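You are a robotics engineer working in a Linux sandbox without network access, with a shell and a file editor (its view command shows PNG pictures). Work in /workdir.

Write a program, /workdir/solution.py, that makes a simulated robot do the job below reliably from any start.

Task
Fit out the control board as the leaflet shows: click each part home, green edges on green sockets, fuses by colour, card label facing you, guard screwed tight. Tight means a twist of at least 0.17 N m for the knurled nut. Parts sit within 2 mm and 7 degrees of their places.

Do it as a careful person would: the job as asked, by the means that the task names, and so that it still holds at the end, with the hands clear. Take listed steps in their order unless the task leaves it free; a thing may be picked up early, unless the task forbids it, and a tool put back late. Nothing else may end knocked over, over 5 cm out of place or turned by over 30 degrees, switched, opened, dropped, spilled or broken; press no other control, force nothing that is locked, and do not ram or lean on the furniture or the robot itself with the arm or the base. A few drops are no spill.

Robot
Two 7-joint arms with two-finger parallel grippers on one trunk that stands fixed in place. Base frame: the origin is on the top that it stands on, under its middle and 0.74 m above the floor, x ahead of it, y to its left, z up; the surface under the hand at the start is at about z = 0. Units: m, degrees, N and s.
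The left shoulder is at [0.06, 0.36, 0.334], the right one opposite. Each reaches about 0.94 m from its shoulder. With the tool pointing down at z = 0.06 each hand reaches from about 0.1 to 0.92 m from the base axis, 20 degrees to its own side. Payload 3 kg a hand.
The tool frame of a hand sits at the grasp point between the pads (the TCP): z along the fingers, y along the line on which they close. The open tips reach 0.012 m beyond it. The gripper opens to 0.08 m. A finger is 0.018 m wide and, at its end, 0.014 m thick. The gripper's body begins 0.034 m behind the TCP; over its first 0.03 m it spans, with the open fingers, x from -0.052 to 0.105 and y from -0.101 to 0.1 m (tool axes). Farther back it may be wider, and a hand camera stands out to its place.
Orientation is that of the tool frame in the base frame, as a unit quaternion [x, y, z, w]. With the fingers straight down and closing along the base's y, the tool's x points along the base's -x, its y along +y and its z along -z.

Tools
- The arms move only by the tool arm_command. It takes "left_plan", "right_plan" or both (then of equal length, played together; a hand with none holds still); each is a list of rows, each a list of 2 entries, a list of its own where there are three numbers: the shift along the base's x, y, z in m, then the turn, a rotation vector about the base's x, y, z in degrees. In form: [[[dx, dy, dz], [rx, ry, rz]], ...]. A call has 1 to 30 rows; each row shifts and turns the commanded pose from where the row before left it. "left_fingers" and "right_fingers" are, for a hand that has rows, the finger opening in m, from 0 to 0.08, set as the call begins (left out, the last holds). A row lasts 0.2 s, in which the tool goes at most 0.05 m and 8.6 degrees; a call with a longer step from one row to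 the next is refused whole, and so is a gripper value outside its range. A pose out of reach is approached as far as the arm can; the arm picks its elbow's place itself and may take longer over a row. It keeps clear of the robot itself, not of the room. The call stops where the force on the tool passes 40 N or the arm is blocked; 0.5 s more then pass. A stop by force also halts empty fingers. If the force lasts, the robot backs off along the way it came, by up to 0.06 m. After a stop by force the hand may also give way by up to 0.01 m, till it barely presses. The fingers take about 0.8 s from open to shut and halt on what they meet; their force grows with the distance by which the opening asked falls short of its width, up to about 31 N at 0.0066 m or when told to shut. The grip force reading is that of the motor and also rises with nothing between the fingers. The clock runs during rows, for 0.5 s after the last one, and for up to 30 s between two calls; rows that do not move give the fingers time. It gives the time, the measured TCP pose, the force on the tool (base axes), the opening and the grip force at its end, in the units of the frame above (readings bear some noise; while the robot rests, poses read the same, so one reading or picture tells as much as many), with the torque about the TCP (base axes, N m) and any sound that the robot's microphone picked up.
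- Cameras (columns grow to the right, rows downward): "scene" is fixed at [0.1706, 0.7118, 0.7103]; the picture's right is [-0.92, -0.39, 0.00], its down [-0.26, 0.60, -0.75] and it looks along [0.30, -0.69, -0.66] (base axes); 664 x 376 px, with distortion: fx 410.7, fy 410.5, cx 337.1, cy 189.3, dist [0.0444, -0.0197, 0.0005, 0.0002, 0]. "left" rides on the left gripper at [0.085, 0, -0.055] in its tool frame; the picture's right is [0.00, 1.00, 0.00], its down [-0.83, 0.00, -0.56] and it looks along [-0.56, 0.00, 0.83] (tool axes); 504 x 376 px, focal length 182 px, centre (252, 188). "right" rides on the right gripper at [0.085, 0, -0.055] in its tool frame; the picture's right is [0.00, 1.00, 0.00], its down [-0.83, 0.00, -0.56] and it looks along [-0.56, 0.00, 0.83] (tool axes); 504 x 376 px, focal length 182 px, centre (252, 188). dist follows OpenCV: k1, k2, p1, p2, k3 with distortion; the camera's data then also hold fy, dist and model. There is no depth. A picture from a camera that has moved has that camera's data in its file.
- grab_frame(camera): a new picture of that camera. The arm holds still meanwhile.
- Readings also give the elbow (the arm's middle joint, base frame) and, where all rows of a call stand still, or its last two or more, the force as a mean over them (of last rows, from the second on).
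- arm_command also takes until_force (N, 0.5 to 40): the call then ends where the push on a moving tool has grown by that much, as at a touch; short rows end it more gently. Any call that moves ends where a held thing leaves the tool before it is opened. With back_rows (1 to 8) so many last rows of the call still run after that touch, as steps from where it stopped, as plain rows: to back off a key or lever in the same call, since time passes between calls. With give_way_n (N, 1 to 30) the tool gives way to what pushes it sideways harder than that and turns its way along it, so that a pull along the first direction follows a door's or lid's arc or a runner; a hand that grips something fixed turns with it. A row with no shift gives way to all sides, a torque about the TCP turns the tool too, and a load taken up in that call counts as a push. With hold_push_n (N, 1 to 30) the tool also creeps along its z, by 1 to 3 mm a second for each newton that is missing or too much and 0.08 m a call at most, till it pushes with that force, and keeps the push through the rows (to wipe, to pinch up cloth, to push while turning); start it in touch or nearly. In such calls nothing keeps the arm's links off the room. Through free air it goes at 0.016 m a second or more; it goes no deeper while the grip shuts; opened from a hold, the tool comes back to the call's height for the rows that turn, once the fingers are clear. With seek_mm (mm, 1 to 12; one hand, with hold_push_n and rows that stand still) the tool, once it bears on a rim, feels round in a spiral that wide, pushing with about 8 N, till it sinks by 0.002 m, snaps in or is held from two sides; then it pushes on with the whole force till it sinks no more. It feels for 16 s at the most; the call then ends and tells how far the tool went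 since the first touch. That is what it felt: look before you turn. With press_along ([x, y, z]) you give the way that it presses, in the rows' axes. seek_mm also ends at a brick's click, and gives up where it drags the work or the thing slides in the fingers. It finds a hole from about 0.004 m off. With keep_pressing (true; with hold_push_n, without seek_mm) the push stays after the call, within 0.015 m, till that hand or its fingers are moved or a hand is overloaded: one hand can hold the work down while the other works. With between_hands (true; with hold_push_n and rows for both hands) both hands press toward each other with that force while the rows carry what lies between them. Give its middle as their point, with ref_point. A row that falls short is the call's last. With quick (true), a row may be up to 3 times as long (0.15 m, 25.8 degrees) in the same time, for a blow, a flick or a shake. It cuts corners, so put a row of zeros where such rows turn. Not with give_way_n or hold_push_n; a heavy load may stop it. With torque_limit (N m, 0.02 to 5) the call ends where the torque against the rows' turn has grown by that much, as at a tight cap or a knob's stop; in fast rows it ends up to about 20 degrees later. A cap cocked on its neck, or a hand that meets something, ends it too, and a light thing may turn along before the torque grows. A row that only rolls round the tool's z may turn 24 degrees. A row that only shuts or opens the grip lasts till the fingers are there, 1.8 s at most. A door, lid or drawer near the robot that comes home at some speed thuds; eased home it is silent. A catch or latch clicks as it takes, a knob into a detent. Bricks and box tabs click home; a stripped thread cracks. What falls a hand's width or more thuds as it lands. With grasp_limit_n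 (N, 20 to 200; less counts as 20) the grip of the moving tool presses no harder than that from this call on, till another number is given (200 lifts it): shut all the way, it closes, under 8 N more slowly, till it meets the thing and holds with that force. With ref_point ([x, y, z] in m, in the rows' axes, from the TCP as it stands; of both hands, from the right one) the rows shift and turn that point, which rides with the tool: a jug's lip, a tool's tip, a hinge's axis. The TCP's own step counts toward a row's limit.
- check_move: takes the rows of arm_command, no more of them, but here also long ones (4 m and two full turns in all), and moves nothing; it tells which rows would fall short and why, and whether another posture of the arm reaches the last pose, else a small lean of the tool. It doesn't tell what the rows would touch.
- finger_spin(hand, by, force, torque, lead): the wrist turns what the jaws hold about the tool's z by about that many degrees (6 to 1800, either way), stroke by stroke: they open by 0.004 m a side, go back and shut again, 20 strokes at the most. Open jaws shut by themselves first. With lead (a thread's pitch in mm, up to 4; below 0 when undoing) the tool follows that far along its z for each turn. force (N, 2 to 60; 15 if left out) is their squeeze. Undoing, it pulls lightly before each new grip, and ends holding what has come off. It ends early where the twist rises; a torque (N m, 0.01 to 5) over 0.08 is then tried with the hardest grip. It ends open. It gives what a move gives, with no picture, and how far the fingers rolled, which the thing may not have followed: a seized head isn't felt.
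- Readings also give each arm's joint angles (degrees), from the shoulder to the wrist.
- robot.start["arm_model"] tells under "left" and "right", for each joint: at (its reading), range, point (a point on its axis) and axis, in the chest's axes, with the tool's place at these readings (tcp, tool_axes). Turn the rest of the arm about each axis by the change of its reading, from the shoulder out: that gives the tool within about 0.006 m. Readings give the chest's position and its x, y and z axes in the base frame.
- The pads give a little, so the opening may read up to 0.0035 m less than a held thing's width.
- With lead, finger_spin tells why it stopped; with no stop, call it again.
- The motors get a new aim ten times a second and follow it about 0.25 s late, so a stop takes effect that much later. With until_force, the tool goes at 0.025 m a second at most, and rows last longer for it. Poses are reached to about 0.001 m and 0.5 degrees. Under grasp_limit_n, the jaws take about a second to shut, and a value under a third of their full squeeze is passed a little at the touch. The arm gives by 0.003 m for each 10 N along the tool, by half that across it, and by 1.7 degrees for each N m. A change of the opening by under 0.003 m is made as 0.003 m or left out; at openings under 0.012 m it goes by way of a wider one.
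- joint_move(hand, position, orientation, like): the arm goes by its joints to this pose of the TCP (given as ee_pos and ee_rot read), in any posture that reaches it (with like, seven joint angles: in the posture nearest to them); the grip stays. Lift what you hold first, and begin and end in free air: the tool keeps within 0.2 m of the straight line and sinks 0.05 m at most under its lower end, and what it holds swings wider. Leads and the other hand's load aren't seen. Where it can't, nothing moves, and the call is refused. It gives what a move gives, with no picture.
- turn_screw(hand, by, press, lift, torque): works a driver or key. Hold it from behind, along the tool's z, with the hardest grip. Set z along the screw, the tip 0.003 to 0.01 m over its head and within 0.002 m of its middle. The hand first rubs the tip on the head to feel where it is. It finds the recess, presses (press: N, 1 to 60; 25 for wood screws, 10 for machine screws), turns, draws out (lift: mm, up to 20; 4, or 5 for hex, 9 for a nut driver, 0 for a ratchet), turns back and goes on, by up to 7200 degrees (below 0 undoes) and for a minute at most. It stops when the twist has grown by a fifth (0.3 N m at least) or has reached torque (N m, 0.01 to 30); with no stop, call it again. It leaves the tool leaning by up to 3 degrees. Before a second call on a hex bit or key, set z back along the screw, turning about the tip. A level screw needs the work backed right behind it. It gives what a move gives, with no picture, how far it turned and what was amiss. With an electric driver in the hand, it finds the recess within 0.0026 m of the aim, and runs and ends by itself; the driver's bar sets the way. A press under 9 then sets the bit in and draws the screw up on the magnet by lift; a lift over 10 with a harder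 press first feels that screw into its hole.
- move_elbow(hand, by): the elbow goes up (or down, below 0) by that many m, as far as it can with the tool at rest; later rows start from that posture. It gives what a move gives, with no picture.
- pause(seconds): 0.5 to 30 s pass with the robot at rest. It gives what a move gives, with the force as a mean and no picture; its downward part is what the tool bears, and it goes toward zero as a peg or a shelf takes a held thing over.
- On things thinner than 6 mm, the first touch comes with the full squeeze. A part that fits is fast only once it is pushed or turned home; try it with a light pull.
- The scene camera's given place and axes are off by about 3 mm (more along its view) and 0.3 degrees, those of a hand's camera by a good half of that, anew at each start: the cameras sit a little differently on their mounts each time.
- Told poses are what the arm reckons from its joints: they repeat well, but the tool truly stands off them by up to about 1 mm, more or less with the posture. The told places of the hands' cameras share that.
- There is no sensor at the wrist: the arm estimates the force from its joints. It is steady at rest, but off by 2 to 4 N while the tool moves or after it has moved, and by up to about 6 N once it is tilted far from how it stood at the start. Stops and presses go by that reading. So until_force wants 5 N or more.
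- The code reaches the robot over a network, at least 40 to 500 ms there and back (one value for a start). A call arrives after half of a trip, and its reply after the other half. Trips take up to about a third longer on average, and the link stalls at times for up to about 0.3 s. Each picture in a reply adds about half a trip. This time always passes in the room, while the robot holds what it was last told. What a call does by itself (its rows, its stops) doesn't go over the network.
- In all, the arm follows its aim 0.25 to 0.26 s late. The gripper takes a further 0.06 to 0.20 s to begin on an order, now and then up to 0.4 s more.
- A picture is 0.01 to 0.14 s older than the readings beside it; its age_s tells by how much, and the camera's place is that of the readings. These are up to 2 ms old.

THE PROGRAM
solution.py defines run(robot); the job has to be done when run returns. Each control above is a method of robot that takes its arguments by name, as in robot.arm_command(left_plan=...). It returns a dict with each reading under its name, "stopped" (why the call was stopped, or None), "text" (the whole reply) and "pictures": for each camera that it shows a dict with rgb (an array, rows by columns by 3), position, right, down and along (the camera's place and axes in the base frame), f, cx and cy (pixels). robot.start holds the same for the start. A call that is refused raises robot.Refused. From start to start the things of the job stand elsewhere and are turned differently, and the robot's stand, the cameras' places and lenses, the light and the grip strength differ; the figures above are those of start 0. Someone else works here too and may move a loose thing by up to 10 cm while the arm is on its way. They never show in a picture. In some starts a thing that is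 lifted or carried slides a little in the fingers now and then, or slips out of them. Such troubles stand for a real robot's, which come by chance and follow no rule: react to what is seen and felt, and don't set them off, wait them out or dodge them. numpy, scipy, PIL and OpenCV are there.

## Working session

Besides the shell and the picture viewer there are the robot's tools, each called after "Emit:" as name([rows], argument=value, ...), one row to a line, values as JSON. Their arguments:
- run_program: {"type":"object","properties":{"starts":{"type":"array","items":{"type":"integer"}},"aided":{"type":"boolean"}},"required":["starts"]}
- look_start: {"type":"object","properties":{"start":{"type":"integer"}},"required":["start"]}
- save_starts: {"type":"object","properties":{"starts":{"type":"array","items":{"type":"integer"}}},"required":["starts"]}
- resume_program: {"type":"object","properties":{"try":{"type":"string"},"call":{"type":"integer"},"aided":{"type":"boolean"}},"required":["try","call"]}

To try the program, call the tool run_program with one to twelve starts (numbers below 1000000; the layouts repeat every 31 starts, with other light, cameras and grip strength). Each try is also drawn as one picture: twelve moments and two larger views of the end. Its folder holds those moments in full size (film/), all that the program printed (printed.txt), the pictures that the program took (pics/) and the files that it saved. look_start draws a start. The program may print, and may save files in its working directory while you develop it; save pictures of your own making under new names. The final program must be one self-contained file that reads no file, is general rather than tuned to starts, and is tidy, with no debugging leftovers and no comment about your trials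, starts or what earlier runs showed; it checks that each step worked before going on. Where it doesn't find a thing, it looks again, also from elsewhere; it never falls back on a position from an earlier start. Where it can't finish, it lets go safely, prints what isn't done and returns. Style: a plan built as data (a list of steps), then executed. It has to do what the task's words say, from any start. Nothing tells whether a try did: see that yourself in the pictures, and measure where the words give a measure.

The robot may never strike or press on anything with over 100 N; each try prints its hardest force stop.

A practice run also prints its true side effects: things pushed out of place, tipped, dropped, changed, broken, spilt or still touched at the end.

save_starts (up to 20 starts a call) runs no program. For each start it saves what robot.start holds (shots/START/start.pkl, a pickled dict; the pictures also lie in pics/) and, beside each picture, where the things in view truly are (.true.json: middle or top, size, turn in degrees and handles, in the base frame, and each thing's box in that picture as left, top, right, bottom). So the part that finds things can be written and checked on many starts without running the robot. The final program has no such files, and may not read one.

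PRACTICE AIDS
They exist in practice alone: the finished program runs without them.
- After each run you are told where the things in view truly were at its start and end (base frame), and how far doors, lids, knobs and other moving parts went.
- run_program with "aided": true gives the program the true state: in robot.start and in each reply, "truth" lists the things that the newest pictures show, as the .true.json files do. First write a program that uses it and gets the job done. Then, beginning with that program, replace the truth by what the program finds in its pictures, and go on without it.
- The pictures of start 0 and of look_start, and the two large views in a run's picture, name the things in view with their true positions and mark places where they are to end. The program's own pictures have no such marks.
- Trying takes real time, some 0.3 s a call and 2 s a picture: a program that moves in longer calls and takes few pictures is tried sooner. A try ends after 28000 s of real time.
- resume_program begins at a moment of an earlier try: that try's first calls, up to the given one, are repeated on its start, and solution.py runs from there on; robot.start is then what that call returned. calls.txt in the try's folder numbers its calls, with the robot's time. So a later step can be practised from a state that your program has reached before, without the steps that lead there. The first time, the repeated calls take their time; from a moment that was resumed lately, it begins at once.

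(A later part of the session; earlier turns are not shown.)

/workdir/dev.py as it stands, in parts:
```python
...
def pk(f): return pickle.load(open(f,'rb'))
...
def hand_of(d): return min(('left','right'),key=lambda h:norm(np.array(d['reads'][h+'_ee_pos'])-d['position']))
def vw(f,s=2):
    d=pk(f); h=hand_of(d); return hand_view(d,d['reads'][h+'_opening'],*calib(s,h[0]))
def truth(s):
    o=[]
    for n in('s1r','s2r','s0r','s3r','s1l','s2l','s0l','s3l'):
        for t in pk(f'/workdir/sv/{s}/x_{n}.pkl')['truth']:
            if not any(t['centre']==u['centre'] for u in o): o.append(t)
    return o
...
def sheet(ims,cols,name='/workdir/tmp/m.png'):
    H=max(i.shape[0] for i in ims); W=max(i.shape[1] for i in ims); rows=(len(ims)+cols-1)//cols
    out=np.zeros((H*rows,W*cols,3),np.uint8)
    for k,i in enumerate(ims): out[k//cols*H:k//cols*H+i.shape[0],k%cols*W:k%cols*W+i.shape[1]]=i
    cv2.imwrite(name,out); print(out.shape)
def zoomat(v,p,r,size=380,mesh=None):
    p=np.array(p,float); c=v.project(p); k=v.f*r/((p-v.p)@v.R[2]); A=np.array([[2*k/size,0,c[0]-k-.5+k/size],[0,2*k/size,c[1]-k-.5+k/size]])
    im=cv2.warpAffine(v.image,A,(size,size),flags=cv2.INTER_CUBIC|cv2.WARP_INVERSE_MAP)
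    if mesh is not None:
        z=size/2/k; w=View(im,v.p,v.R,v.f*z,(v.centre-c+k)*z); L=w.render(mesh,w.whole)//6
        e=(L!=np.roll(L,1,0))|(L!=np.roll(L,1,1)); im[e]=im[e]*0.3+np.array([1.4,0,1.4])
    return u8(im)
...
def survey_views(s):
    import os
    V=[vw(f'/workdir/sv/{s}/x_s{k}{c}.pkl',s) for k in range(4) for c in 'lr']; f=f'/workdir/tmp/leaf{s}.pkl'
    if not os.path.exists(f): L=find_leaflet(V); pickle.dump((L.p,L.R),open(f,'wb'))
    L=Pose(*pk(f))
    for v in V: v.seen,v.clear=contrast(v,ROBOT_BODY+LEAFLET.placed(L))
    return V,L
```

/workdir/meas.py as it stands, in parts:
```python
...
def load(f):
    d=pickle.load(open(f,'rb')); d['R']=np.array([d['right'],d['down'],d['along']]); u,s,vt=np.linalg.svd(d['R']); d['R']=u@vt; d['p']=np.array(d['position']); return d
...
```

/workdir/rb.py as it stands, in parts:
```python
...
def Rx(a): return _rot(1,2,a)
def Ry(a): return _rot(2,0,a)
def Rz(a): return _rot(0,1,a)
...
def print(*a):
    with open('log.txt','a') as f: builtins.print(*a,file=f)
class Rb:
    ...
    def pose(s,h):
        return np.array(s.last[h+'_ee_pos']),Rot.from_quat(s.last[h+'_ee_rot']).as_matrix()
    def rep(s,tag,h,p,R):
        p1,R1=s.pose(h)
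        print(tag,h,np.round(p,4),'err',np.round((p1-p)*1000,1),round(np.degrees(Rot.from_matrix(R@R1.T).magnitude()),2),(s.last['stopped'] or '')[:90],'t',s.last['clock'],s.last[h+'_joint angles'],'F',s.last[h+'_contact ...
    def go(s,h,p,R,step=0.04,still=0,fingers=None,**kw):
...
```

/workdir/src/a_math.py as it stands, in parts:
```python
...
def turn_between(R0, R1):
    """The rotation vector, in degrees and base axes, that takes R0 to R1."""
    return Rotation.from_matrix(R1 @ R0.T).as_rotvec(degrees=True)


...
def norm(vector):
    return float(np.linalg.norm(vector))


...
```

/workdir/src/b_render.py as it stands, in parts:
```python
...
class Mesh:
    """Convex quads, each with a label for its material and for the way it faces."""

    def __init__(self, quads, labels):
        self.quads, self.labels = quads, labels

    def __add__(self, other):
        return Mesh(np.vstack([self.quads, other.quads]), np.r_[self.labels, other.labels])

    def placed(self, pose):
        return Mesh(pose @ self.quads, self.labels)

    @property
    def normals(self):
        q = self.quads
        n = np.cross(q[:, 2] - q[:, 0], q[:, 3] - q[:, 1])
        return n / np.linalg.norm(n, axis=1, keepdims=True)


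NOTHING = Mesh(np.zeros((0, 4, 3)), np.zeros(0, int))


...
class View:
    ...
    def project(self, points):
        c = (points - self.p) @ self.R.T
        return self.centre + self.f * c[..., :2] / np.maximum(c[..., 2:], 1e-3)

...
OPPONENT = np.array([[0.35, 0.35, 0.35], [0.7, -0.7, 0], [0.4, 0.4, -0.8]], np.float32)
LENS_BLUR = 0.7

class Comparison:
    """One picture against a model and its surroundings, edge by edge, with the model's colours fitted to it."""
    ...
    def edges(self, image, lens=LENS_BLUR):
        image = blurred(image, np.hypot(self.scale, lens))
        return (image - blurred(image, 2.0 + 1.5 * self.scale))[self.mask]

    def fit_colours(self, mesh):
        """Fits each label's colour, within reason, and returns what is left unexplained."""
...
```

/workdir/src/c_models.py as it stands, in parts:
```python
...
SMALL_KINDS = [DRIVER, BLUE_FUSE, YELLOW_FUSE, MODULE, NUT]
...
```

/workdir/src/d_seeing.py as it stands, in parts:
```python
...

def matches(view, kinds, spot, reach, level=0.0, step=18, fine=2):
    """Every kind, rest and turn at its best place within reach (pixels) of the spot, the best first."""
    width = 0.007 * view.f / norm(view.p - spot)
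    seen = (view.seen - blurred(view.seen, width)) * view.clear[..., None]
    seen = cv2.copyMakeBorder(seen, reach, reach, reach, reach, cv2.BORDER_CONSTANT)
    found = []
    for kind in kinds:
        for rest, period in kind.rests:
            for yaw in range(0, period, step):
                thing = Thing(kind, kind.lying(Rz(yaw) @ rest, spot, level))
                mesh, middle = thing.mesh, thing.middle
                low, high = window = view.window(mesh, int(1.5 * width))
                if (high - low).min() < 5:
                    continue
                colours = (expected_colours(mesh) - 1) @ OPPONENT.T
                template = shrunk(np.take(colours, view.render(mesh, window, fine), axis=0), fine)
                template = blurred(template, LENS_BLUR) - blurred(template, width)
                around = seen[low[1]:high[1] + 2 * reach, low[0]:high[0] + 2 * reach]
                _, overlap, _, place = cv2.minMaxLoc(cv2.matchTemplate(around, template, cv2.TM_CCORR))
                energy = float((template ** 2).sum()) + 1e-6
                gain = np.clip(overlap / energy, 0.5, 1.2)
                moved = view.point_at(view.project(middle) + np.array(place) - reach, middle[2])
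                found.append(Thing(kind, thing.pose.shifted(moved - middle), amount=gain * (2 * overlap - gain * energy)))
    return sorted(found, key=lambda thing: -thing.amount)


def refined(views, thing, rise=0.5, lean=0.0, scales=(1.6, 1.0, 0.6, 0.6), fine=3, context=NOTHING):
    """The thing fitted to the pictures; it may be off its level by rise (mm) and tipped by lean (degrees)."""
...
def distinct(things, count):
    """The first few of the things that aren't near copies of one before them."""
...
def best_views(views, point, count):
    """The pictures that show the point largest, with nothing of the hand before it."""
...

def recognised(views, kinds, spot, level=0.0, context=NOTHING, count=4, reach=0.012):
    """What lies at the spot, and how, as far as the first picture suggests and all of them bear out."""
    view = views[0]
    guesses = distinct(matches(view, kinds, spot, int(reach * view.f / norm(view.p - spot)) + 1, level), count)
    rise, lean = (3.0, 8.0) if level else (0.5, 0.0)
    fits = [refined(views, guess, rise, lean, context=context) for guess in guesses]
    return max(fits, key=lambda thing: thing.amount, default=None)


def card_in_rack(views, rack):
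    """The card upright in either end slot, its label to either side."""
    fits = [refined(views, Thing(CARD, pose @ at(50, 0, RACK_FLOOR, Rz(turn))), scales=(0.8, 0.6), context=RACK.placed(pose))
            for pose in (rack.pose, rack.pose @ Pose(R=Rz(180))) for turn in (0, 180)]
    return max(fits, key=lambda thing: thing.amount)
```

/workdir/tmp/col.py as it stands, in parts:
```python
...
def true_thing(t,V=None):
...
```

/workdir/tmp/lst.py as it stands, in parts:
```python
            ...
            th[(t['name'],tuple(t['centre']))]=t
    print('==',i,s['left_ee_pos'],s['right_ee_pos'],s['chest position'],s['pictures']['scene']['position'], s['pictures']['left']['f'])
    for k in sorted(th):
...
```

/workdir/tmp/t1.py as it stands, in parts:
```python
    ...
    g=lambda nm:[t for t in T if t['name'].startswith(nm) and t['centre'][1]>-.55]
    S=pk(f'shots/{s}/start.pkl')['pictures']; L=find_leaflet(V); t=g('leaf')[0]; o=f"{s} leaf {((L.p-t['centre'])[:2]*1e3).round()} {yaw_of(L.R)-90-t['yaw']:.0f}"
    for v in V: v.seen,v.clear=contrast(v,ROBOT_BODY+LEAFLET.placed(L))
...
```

View /workdir/tmp/m.png

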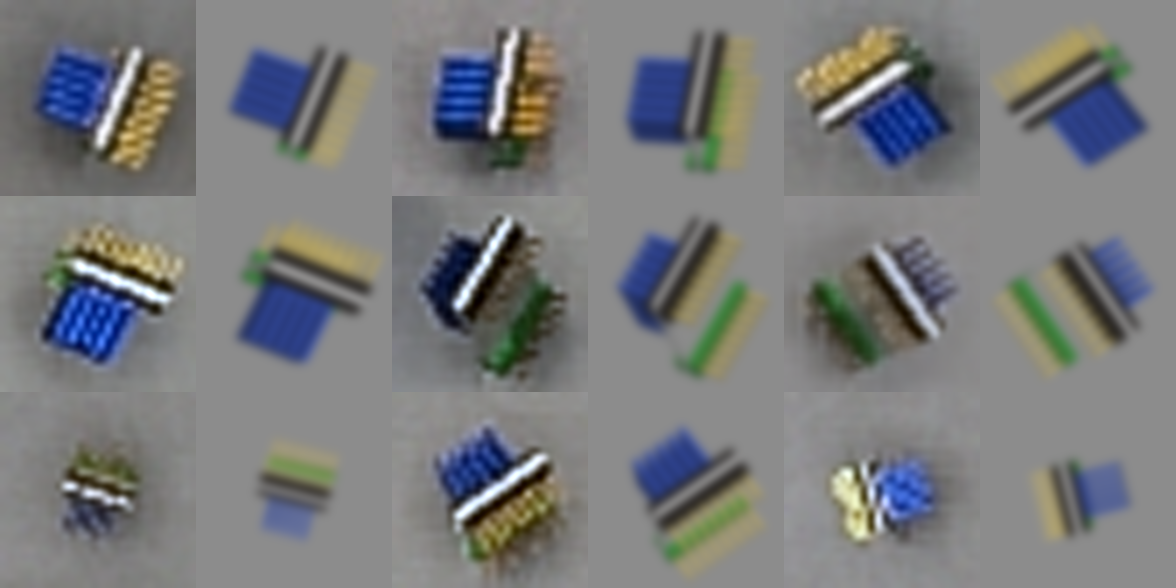

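```bash
cd /workdir && cat > tmp/p.py <<'E'
exec(open('/workdir/dev.py').read())
ims=[]
for f in ['009_start2/x_b%d'%i for i in (0,1,3,4,5,6,7,8)]:
    v=vw(f'runs/{f}.pkl'); d=pk(f'runs/{f}.pkl')
    T=[t for t in d['truth'] if t['name']=='stepper driver']
    t=min(T,key=lambda t:norm(t['centre']-v.tool.p)); ims.append(zoomat(v,t['centre'],0.028,360))
sheet(ims,4)
E
OMP_NUM_THREADS=1 python tmp/p.py
```

```text
(720, 1440, 3)
```

View /workdir/tmp/m.png

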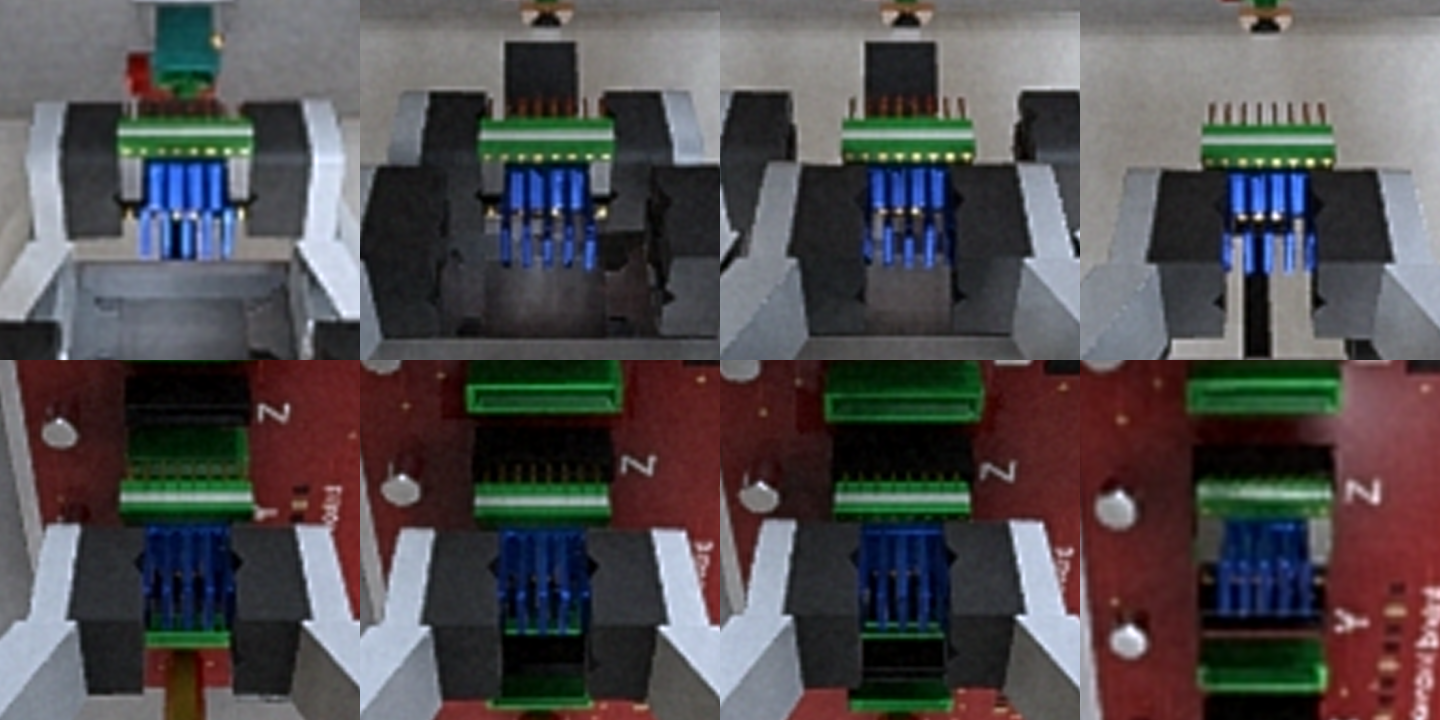

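```bash
cd /workdir && cat > tmp/p.py <<'E'
exec(open('/workdir/tmp/col.py').read().split("if __name__")[0])
for s in range(0,31,3):
    V,L=survey_views(s); T=[true_thing(t,V) for t in truth(s) if t['name']=='stepper driver']; o=''
    for c in (0,1):
        F=[(v,refined([v],th)) for th in T for v in best_views(V[c::2],th.middle,1)]
        r=[]
        for lens in (0,.35,.5,.7,.9,1.1):
            Comparison.edges.__defaults__=(lens,)
            cs=[Comparison(v,f.mesh,NOTHING,.6,3) for v,f in F]; cs=[x for x in cs if x.usable]
            r.append(1-sum(x.misfit for x in cs)/sum(x.fit_colours(NOTHING) for x in cs) if cs else 0)
        Comparison.edges.__defaults__=(.7,); o+=str(np.round(r,2))
    print(s,o)
E
OMP_NUM_THREADS=1 python tmp/p.py
```

```text
0 [0.67 0.7  0.72 0.72 0.7  0.67][0.74 0.78 0.8  0.83 0.83 0.82]
3 [0.8  0.82 0.83 0.82 0.79 0.75][0.85 0.85 0.85 0.83 0.79 0.73]
6 [0.82 0.84 0.85 0.85 0.82 0.78][0.84 0.86 0.86 0.84 0.81 0.76]
9 [0.81 0.81 0.8  0.77 0.72 0.66][0.85 0.87 0.87 0.85 0.82 0.77]
12 [0.68 0.73 0.76 0.8  0.82 0.82][0.82 0.82 0.8  0.76 0.71 0.65]
15 [0.82 0.84 0.84 0.83 0.8  0.75][0.81 0.81 0.8  0.76 0.72 0.66]
18 [0.86 0.87 0.87 0.85 0.81 0.75][0.83 0.85 0.85 0.84 0.81 0.77]
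21 [0.79 0.79 0.78 0.75 0.7  0.64][0.83 0.85 0.85 0.84 0.82 0.78]
24 [0.83 0.83 0.82 0.78 0.71 0.64][0.78 0.81 0.83 0.84 0.84 0.82]
27 [0.82 0.82 0.82 0.8  0.76 0.71][0.78 0.82 0.84 0.86 0.86 0.85]
30 [0.79 0.82 0.84 0.86 0.87 0.86][0.84 0.85 0.84 0.81 0.76 0.71]
```

```bash
cd /workdir && python - <<'E'
s=open('src/b_render.py').read()
s=s.replace("LENS_BLUR = 0.7","LENS_BLUR = 0.55")
open('src/b_render.py','w').write(s)
s=open('src/c_models.py').read()
s=s.replace('''    @property
    def middle(self):
        return self.pose @ self.kind.middle
''','''    @property
    def middle(self):
        return self.pose @ self.kind.middle

    @property
    def merit(self):
        """The evidence for it, marked down unless it lies in its usual way."""
        return self.amount * (1.0 if self.pose.R[2] @ self.kind.rests[0][0][2] > 0.9 else 0.85)
''')
open('src/c_models.py','w').write(s)
s=open('src/d_seeing.py').read()
s=s.replace("return sorted(found, key=lambda thing: -thing.amount)","return best_first(found)")
s=s.replace('''def matches(view''','''def best_first(things):
    return sorted(things, key=lambda thing: -thing.merit)


def matches(view''')
a=s.index("def recognised"); b=s.index("def card_in_rack")
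s=s[:a]+'''def recognised(views, kinds, spot, level=0.0, context=NOTHING, reach=0.012):
    """What lies at the spot, and how, as far as the first two pictures suggest and all of them bear out."""
    rise, lean = (3.0, 8.0) if level else (0.5, 0.0)
    guesses = []
    for kind in kinds:
        found = [matches(view, [kind], spot, int(reach * view.f / norm(view.p - spot)) + 1, level) for view in views[:2]]
        guesses += distinct(itertools.chain(*zip(*[distinct(some, 3) for some in found])), 3 if len(kinds) > 1 else 5)
    rough = best_first(refined(views[:2], guess, rise, lean, (1.2, 0.8), 2, context) for guess in guesses)
    fits = best_first(refined(views, fit, rise, lean, (0.8, 0.6, 0.6), 3, context) for fit in distinct(rough, 3))
    return fits[0] if fits else None


'''+s[b:]
open('src/d_seeing.py','w').write(s)
E
cat > tmp/t3.py <<'E'
exec(open('/workdir/dev.py').read())
for s in range(int(sys.argv[1]),31,int(sys.argv[2])):
    V,L=survey_views(s); T=[t for t in truth(s) if t['centre'][1]>-.55 and t['name'] in('fuse','stepper driver','knurled nut','wireless module')]
    t1=time.time(); o=f'{s} '; ok=[]; es=[]
    for t in T:
        sp=np.array(t['centre'])+np.random.uniform(-.004,.004,3)*[1,1,0]; near=best_views(V,sp,3)
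        if not near or t['name']=='fuse' and sp[2]>.003: o+=' skip'; continue
        th=recognised(near,SMALL_KINDS,sp); e=norm((t['centre']-th.middle)[:2])*1e3
        R=th.pose.R; good=th.kind.name.endswith(t['name'])
        if good and t['name']=='stepper driver': dy=norm(turn_between(R,Rz(t['yaw'])@Ry(105)@Rz(180)))
        elif good and t['name']=='fuse': dy=np.degrees(np.arccos(np.clip(R[:,2]@(Rz(t['yaw'])@Rx(t['tilt']))[:,2],-1,1)))
        elif good and t['name']=='wireless module': dy=norm(turn_between(R,Rz(t['yaw'])))
        else: dy=np.degrees(np.arccos(R[2,2].clip(-1,1)))
        if not good or dy>12 or e>3.5: o+=f" BAD {t['name']} {t['centre']} as {th.kind.name} e{e:.0f} r{dy:.0f} {th.share:.2f};"
        else: ok.append(th.share); es.append((e,dy))
    print(o,'min share %.2f'%min(ok),np.max(es,0).round(1),'t %.0f'%(time.time()-t1),flush=True)
E
export OMP_NUM_THREADS=1; (python tmp/t3.py 0 2 > tmp/o0 2>&1 &  python tmp/t3.py 1 2 > tmp/o1 2>&1; wait); cat tmp/o0 tmp/o1
```

```text
0  min share 0.66 [1.5 2.4] t 21
2  min share 0.75 [1.6 0.5] t 22
4  skip min share 0.59 [1.5 0.9] t 20
6  min share 0.51 [1.8 1. ] t 23
8  min share 0.61 [1.5 0.7] t 24
10  min share 0.60 [1.6 1.4] t 23
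12  BAD stepper driver [0.183, 0.4, 0.008] as stepper driver e2 r180 0.75; min share 0.71 [1.9 1.1] t 22
14  min share 0.64 [0.7 0.9] t 23
16  min share 0.39 [1.5 1.5] t 22
18  min share 0.66 [2.  2.1] t 23
20  min share 0.54 [1.2 0.9] t 22
22  min share 0.72 [1.2 0.9] t 22
24  skip min share 0.65 [1.5 1.5] t 20
26  min share 0.61 [1.9 0.6] t 22
28  min share 0.74 [1.2 1.5] t 23
30  skip min share 0.71 [1.2 1.2] t 20
1  min share 0.68 [2.3 0.7] t 23
3  min share 0.58 [1.6 0.7] t 23
5  min share 0.69 [1.8 6.1] t 23
7  min share 0.59 [1.7 0.7] t 23
9  min share 0.63 [2.2 1.1] t 24
11  min share 0.62 [2.  1.7] t 22
13  min share 0.59 [2.6 1.7] t 23
15  min share 0.66 [2.1 1. ] t 22
17  min share 0.57 [1.5 0.6] t 23
19  min share 0.66 [2.1 2. ] t 22
21  min share 0.66 [1.6 2.5] t 21
23  min share 0.57 [2.7 0.8] t 23
25  min share 0.68 [1.9 2.3] t 21
27  min share 0.44 [2.2 1.2] t 22
29  min share 0.63 [1.6 0.7] t 22
```

```bash
cd /workdir && cat > tmp/p.py <<'E'
exec(open('/workdir/dev.py').read())
ims=[]
for f in sorted(glob.glob('runs/012_start2/x_*.pkl'))+sorted(glob.glob('runs/007_start2/x_*.pkl')):
    d=pk(f); h=hand_of(d); op=d['reads'][h+'_opening']
    if op>.04 or d['reads'][h+'_grip_force']<5: continue
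    v=vw(f); im=zoomat(v,v.tool@np.array([0,0,.008]),0.036,300,v.blocker); cv2.putText(im,f[5:8]+f[-7:-4]+' %.1f'%(op*1e3),(3,14),0,.5,(0,255,255)); ims.append(im)
sheet(ims,5)
print({tuple(pk(f'shots/{s}/start.pkl')['chest position']) for s in __import__('os').listdir('shots')})
E
OMP_NUM_THREADS=1 python tmp/p.py
```

```text
(900, 1500, 3)
{(-0.0001, 0.0, 0.334), (0.0, -0.0001, 0.3341), (-0.0, 0.0001, 0.3338), (0.0001, 0.0, 0.3342), (-0.0001, 0.0, 0.3344), (0.0, -0.0, 0.334), (0.0, 0.0001, 0.3342), (-0.0002, -0.0, 0.3338), (-0.0001, -0.0001, 0.334), (0.0, 0.0, 0.3339), (-0.0, 0.0002, 0.3341), (-0.0001, 0.0002, 0.334), (-0.0, 0.0001, 0.3341), (0.0001, 0.0001, 0.3339), (0.0001, -0.0, 0.334), (-0.0, -0.0002, 0.3341), (0.0003, 0.0001, 0.3343), (-0.0001, -0.0, 0.3342), (-0.0, 0.0001, 0.334), (-0.0, 0.0002, 0.3339), (-0.0001, 0.0, 0.3341), (-0.0, 0.0001, 0.3339), (-0.0001, 0.0001, 0.334), (-0.0002, 0.0, 0.334), (0.0001, -0.0002, 0.3341), (-0.0, 0.0, 0.3341)}
```

View /workdir/tmp/m.png

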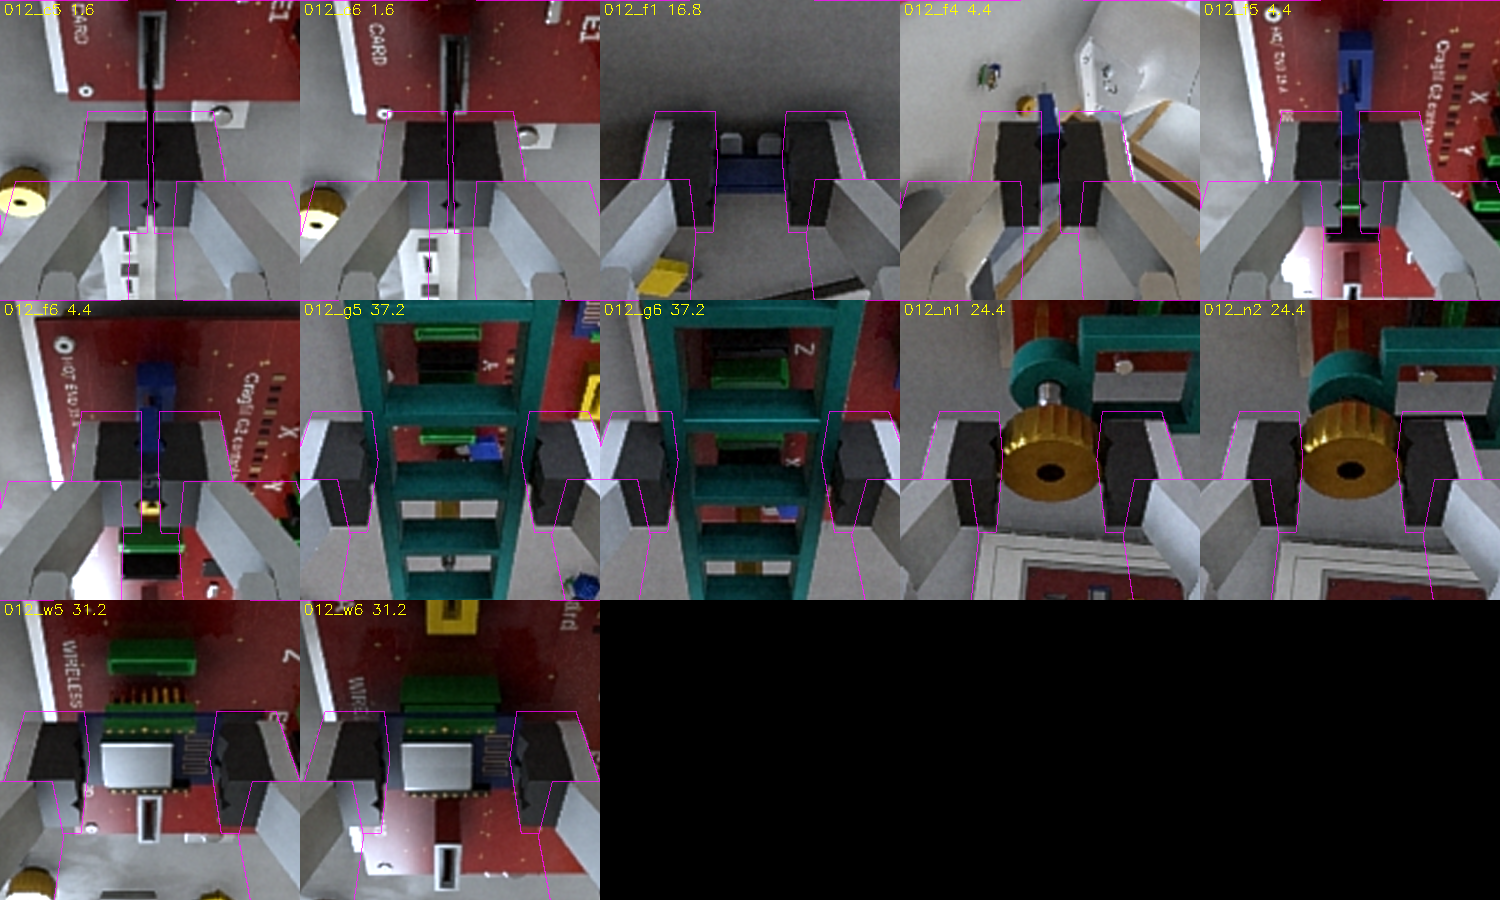

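```bash
cd /workdir && grep -v "^jm" runs/012_start2/log.txt | sed -E 's/ \[-?[0-9.]+(, -?[0-9.]+){6}\]//; s/stopped in row/STOP/; s/the force on the tool changed by as much as was asked; the//' | cut -c1-170 | sed -n 14,75p; echo; grep -v "^jm" runs/011_start2/log.txt | sed -E 's/ \[-?[0-9.]+(, -?[0-9.]+){6}\]//; s/stopped in row/STOP/; s/the force on the tool changed by as much as was asked; the//' | cut -c1-150 | head -40
```

```text
go left [0.2837 0.0637 0.056 ] err [-0.6  0.5 -0.2] 0.36  t 53.5 F [0.6, -0.4, -2.1] op 0.0044 24.3 []
go left [0.2837 0.0637 0.026 ] err [-0.2  0.2 21.4] 0.36 STOP 10 (left hand):   t 57.5 F [0.3, -2.7, 0.9] op 0.0044 24.2 []
TRUTH [('fuse', [0.283, 0.064, 0.032], -90.0, 4)]
  push 47.4 3.9 []
  push 47.4 9.8 []
  push 47.4 12.7 []
  push 47.2 18.0 []
  push 47.2 21.5 []
  push 46.9 26.8 []
  push 46.4 26.8 []
  push 44.9 28.2 []
  push 43.4 28.5 []
  push 42.1 28.8 []
  push 42.0 32.5 []
go left [0.2837 0.0637 0.0423] err [-0.1  0.1 -0. ] 0.08  t 70.2 F [-1.1, -1.7, 1.1] op 0.0044 24.4 []
TRUTH [('fuse', [0.283, 0.065, 0.032], -90.0, 3)]
grip left [0.2835 0.0639 0.0423] err [0. 0. 0.] 0.0  t 73.6 F [-1.1, -1.6, 0.8] op 0.0164 0.1 []
go left [0.2837 0.0637 0.12  ] err [-0.1 -0.3  0. ] 0.18  t 74.6 F [0.6, -2.5, -0.8] op 0.0164 0.0 []
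TRUTH [('fuse', [0.329, 0.07, 0.016], -73.0, 87)]
go left [0.427  0.214  0.0427] err [ 0.2  0.  -0.5] 0.25  t 80.1 F [-0.3, -1.9, 0.7] op 0.0484 0.0 []
go left [0.427  0.214  0.0177] err [ 0.4  0.4 -0.4] 0.19  t 82.0 F [-0.2, -1.9, 2.0] op 0.0484 0.0 []
grip left [0.4273 0.2144 0.0174] err [0. 0. 0.] 0.0  t 85.3 F [-0.1, -1.8, 2.1] op 0.0312 23.5 []
go left [0.427  0.214  0.1377] err [-0.4  0.7 -0.3] 0.25  t 86.5 F [3.1, -1.4, -0.3] op 0.0312 24.0 []
go left [ 0.2841 -0.0163  0.05  ] err [0.2 0.6 0. ] 0.3  t 90.8 F [0.5, -1.0, 0.7] op 0.0312 23.6 []
go left [ 0.2841 -0.0163  0.02  ] err [-0.2  0.2 19.9] 0.3 STOP 13 (left hand):   t 95.4 F [1.5, -1.6, 0.2] op 0.0312 24.3 []
TRUTH [('wireless module', [0.284, -0.016, 0.029], -90.0, 0)]
  push 39.9 2.5 []
  push 39.9 8.4 []
  push 38.6 5.8 []
  push 38.1 8.3 []
  push 37.7 11.4 []
  push 36.9 14.1 []
  push 35.0 12.9 []
  push 34.0 14.7 ['heard: snap']
go left [ 0.2841 -0.0163  0.0343] err [ 0.9 -1.1 -0.3] 0.23  t 104.8 F [3.0, -4.2, -1.1] op 0.0312 23.7 []
TRUTH [('wireless module', [0.285, -0.018, 0.023], -90.0, 2)]
grip left [ 0.2841 -0.0163  0.0341] err [0. 0. 0.] 0.0  t 108.2 F [2.3, -2.1, -0.1] op 0.044 0.1 []
go left [ 0.2841 -0.0163  0.12  ] err [-0.2  0.1  0.6] 0.3  t 109.4 F [2.0, -1.8, -1.2] op 0.044 0.0 []
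TRUTH [('wireless module', [0.285, -0.018, 0.023], -90.0, 2)]
go left [ 0.276 -0.321  0.136] err [0.  0.2 0.5] 0.2  t 126.7 F [1.4, -1.8, -2.0] op 0.044 0.1 []
go left [ 0.276 -0.321  0.061] err [-0.3 -0.5  0.1] 0.25  t 127.7 F [2.0, -0.3, 0.2] op 0.018 0.1 []
go left [ 0.276 -0.321  0.036] err [-0.1  0.   0.4] 0.25  t 129.5 F [1.0, -2.0, -1.0] op 0.018 0.0 []
grip left [ 0.2759 -0.321   0.0365] err [0. 0. 0.] 0.0  t 132.7 F [0.6, -2.2, -1.1] op 0.0016 24.3 []
go left [ 0.276 -0.321  0.061] err [-0.3 -0.1  0. ] 0.25  t 134.3 F [0.7, -2.7, -0.8] op 0.0016 24.3 []
go left [ 0.276 -0.321  0.156] err [-0.6  0.4  0.8] 0.16  t 135.5 F [1.1, -1.6, 0.3] op 0.0016 24.3 []
go left [ 0.35 -0.1   0.2 ] err [-0.8 -0.6  0. ] 0.25  t 137.3 F [1.2, -2.0, 0.0] op 0.0016 24.0 []
go left [ 0.2837 -0.0753  0.068 ] err [ 0.4 -0.2 -0.2] 0.11  t 141.8 F [0.4, -2.5, 0.2] op 0.0016 24.3 []
go left [ 0.2837 -0.0753  0.038 ] err [ 0.3  0.2 21.1] 0.11 STOP 12 (left hand):   t 146.2 F [1.5, -2.4, -0.2] op 0.0016 24.1 []
TRUTH [('memory card', [0.284, -0.075, 0.044], -90.0, 0)]
  push 59.1 2.1 []
  push 59.1 6.8 []
  push 59.3 10.0 []
  push 59.2 14.0 []
  push 59.2 17.5 []
  push 59.2 22.0 []
  push 59.2 24.6 []
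  push 59.1 29.7 []
  push 57.9 30.6 []
go left [ 0.2837 -0.0753  0.0582] err [-0.3  0.2 -0.5] 0.11  t 156.8 F [0.7, -3.6, 1.8] op 0.0016 23.9 []
TRUTH [('memory card', [0.283, -0.075, 0.044], -90.0, 1)]
grip left [ 0.2834 -0.0752  0.0589] err [0. 0. 0.] 0.0  t 160.2 F [1.2, -3.7, 0.5] op 0.0156 0.1 []
go left [ 0.2837 -0.0753  0.12  ] err [-0.4  0.3  0.8] 0.16  t 161.2 F [0.2, -2.7, -0.8] op 0.0156 0.1 []

go right [ 0.3433 -0.009   0.054 ] err [-0.3 -0.2  0. ] 0.24 None t 54.5 F [0.0, -2.1, 2.1] op 0.0124 23.9 []
[('step', [0.343, -0.01, 0.039], -90.0, 0)]
go right [ 0.3433 -0.009   0.03  ] err [ 0.   0.2 14.6] 0.23 STOP 11 (right hand):  commanded pose now lies on the row's line, as far along as the too
PUSH [ 0.3433 -0.0086  0.0446] [0.3, -0.47, 4.67] []
PUSH [ 0.3433 -0.0085  0.0445] [-0.18, -1.4, 7.95] []
PUSH [ 0.3433 -0.0086  0.0445] [-0.54, 0.05, 10.38] []
PUSH [ 0.3433 -0.0085  0.0444] [-0.91, -2.87, 13.67] []
PUSH [ 0.3433 -0.0085  0.0444] [-1.32, -1.38, 16.18] []
PUSH [ 0.3433 -0.0085  0.0443] [-1.72, -1.91, 19.25] []
PUSH [ 0.3434 -0.0085  0.0442] [-2.13, -2.52, 22.08] []
PUSH [ 0.3433 -0.0088  0.043 ] [-4.51, -6.61, 23.58] ['heard: snap']
PUSH [ 0.3433 -0.0088  0.043 ] [-4.82, -7.91, 26.61] []
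PUSH [ 0.3433 -0.0088  0.0429] [-5.14, -8.38, 29.38] []
PUSH [ 0.3431 -0.0087  0.0423] [-5.18, -8.37, 30.02] []
PUSH [ 0.3431 -0.0087  0.0419] [-5.45, -8.68, 31.1] []
PUSH [ 0.3432 -0.0085  0.0411] [-4.74, -9.43, 31.9] []
PUSH [ 0.3432 -0.0085  0.0411] [-4.92, -7.86, 33.63] []
[('step', [0.343, -0.01, 0.029], -90.0, 0)]
PUSH [ 0.3432 -0.0086  0.041 ] [-4.69, -9.8, 31.37] []
PUSH [ 0.3432 -0.0086  0.041 ] [-4.45, -9.33, 28.21] []
PUSH [ 0.3432 -0.0086  0.041 ] [-3.89, -8.61, 25.17] []
PUSH [ 0.3432 -0.0087  0.041 ] [-3.52, -8.04, 21.98] []
PUSH [ 0.3432 -0.0087  0.041 ] [-3.09, -7.18, 18.75] []
PUSH [ 0.3432 -0.0088  0.041 ] [-2.58, -6.57, 15.81] []
PUSH [ 0.3432 -0.0088  0.041 ] [-2.02, -5.72, 12.67] []
PUSH [ 0.3432 -0.0089  0.041 ] [-1.54, -4.93, 9.52] []
PUSH [ 0.3432 -0.0089  0.041 ] [-1.01, -4.05, 6.4] []
PUSH [ 0.3432 -0.0089  0.041 ] [-0.51, -3.19, 3.39] []
PUSH [ 0.3432 -0.009   0.0411] [-0.07, -2.36, -0.1] []
PUSH [ 0.3433 -0.009   0.0412] [0.14, -1.85, -0.54] []
PUSH [ 0.3433 -0.009   0.0412] [0.38, -1.1, -4.58] []
PUSH [ 0.3433 -0.009   0.0412] [0.5, -0.69, -8.14] []
PUSH [ 0.3433 -0.009   0.0412] [0.71, -0.16, -11.56] []
PUSH [ 0.343 -0.009  0.046] [-0.08, -1.69, 0.73] ['heard: pop']
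PUSH [ 0.3434 -0.0093  0.047 ] [0.61, -1.7, 0.37] []
PUSH [ 0.3431 -0.0091  0.0479] [0.1, -1.75, 0.13] []
PUSH [ 0.3431 -0.009   0.0489] [0.74, -2.22, 0.17] []
PUSH [ 0.3434 -0.0091  0.0497] [0.12, -2.71, 0.31] []
PUSH [ 0.3431 -0.0091  0.0507] [-0.84, -1.91, -0.09] []
PUSH [ 0.343  -0.009   0.0522] [0.25, -2.07, 0.91] []
```

```bash
cd /workdir && for r in 013 014 015 016; do echo == $r; ls runs/${r}_start2 | tr '\n' ' '; cat runs/${r}_start2/log.txt | grep -i "short\|spin\|roll" | cut -c1-420 | head -5; done; python -c "
import pickle; d=pickle.load(open('shots/0/start.pkl','rb')); print([k for k in d])"
```

```text
== 013
calls.txt film film.png log.txt pics printed.txt solution.py x_n0.pkl x_n0.png x_n1.pkl x_n1.png x_n2.pkl x_n2.png x_n3.pkl x_n3.png x_n4.pkl x_n4.png spin right [ 0.3433 -0.0947  0.0768] err [0. 0. 0.] 0.0  t 266.7 [29.0, 27.8, 17.6, 124.4, 164.8, -29.8, 57.9] F [1.2, -0.9, 1.1] op 0.0384 0.2 ['fingers rolled: 720.0', 'strokes: 5']
spin right [ 0.3434 -0.0947  0.074 ] err [0. 0. 0.] 0.0  t 318.1 [28.1, 28.0, 18.3, 124.6, 164.8, -29.1, 57.6] F [-1.6, -1.7, 0.6] op 0.0384 0.1 ['fingers rolled: 720.0', 'strokes: 5']
spin right [ 0.343  -0.0949  0.0707] err [0. 0. 0.] 0.0  t 369.5 [28.9, 27.9, 17.5, 125.1, 164.7, -27.9, 58.7] F [1.5, -0.7, 0.5] op 0.0384 0.1 ['fingers rolled: 720.0', 'strokes: 5']
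spin right [ 0.3431 -0.0944  0.0695] err [0. 0. 0.] 0.0 the twist at the wrist rose to the torque asked for t 432.2 [12.7, 32.0, 38.6, 127.4, 142.7, -31.2, -26.0] F [-1.3, -1.1, 1.9] op 0.0384 0.1 ['fingers rolled: 585.0', 'strokes: 6']
spin right [ 0.3434 -0.0948  0.068 ] err [0. 0. 0.] 0.0 the twist at the wrist rose to the torque asked for t 477.4 [8.4, 34.0, 43.9, 128.4, 136.6, -32.6, -49.2] F [0.8, -1.7, -0.5] op 0.0384 0.1 ['fingers rolled: 382.0', 'strokes: 5']
== 014
calls.txt film film.png log.txt pics printed.txt solution.py == 015
calls.txt film film.png log.txt pics printed.txt solution.py == 016
calls.txt film film.png log.txt pics printed.txt solution.py spin right [ 0.344  -0.0945  0.0702] err [0. 0. 0.] 0.0  t 391.9 [28.1, 28.9, 19.4, 124.4, 161.3, -29.5, 69.7] F [-0.4, -1.7, 1.0] op 0.0372 0.1 ['fingers rolled: 200.0', 'strokes: 2']
spin right [ 0.3457 -0.0944  0.0703] err [0. 0. 0.] 0.0  t 411.3 [30.5, 28.8, 16.1, 123.7, 164.7, -29.5, 86.2] F [-0.3, -3.1, 1.2] op 0.0384 0.0 ['fingers rolled: 200.0', 'strokes: 2']
['stopped', 'text', 'clock', 'left_ee_pos', 'left_ee_rot', 'left_contact_force', 'left_wrist_torque', 'left_opening', 'left_grip_force', 'left_joint angles', 'left_elbow', 'right_ee_pos', 'right_ee_rot', 'right_contact_force', 'right_wrist_torque', 'right_opening', 'right_grip_force', 'right_joint angles', 'right_elbow', 'chest position', 'chest axes', 'pictures', 'arm_model']
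```

```bash
cd /workdir && ls runs/012_start2/film runs/009_start2/film | tr '\n' ' '; cat > tmp/p.py <<'E'
exec(open('/workdir/dev.py').read())
ims=[cv2.imread(f'runs/009_start2/x_b{i}.png') for i in (0,1,2,3)]+[cv2.imread(f) for f in sorted(glob.glob('runs/009_start2/film/*'))[-2:]]
ims=[cv2.resize(i,(640,int(640*i.shape[0]/i.shape[1]))) for i in ims]
sheet(ims,3)
E
OMP_NUM_THREADS=1 python tmp/p.py
```

```text
runs/009_start2/film: 00_0s.png 01_7s.png 02_19s.png 03_21s.png 04_32s.png 05_38s.png 06_44s.png 07_52s.png 08_59s.png 09_62s.png 10_68s.png 11_68s.png  runs/012_start2/film: 00_0s.png 01_23s.png 02_39s.png 03_58s.png 04_76s.png 05_95s.png 06_106s.png 07_127s.png 08_155s.png 09_180s.png 10_199s.png 11_226s.png (954, 1920, 3)
```

View /workdir/tmp/m.png

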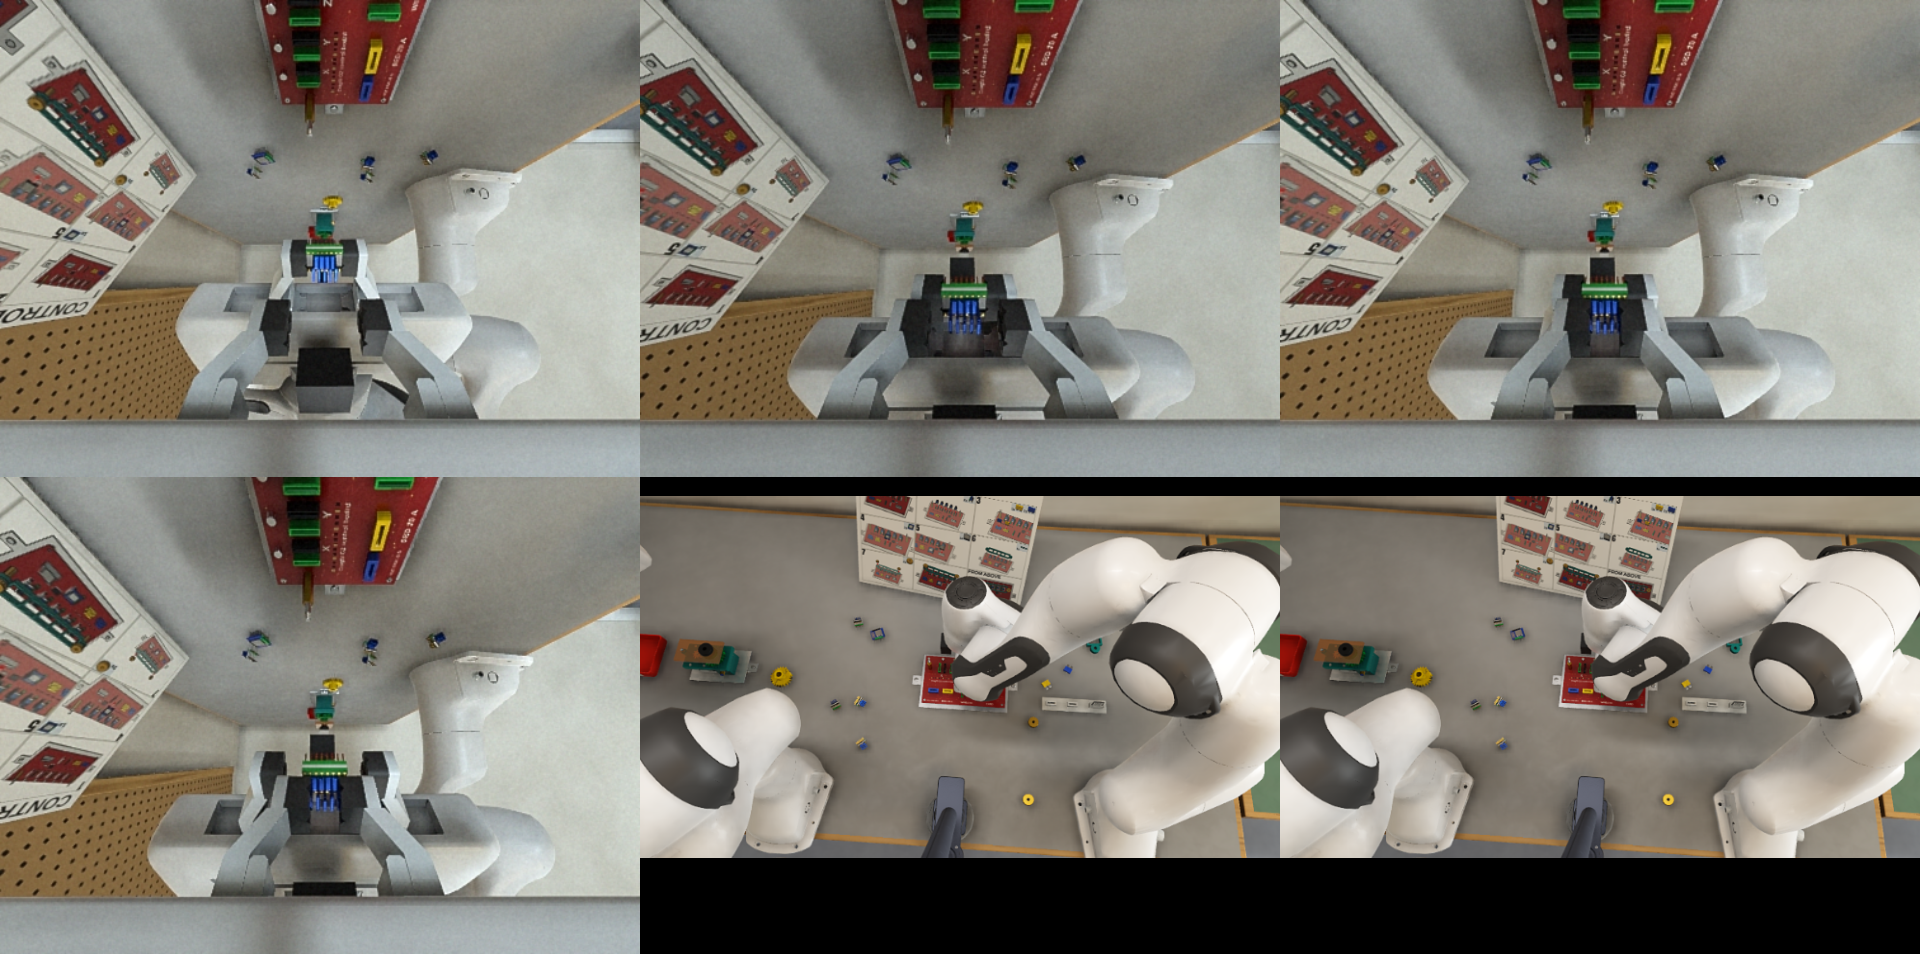

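```bash
cd /workdir && cat > tmp/p.py <<'E'
exec(open('/workdir/dev.py').read())
ims=[]
for s in (16,11):
  for f in ('s0l','s1l','s1r','s2l','s2r'):
    v=vw(f'sv/{s}/x_{f}.pkl',s); ims.append(zoomat(v,[0.03,0,.04],0.13,330))
for f in sorted(glob.glob('runs/00[5-9]_start2/x_*.pkl')):
    d=pk(f)
    if abs(d['f']-182)>20: continue
    v=vw(f); u=v.project(np.array([0,0,.1])); u2=v.project(np.array([0,0,0.]))
    if (u>40).all() and (u<v.size-40).all() and (u2>20).all() and (u2<v.size-20).all() and len(ims)<20: ims.append(zoomat(v,[0.0,0,.1],0.16,330)); cv2.putText(ims[-1],f[5:8]+f[15:],(3,14),0,.5,(0,255,255))
sheet(ims,5)
E
OMP_NUM_THREADS=1 python tmp/p.py
```

```text
(990, 1650, 3)
```

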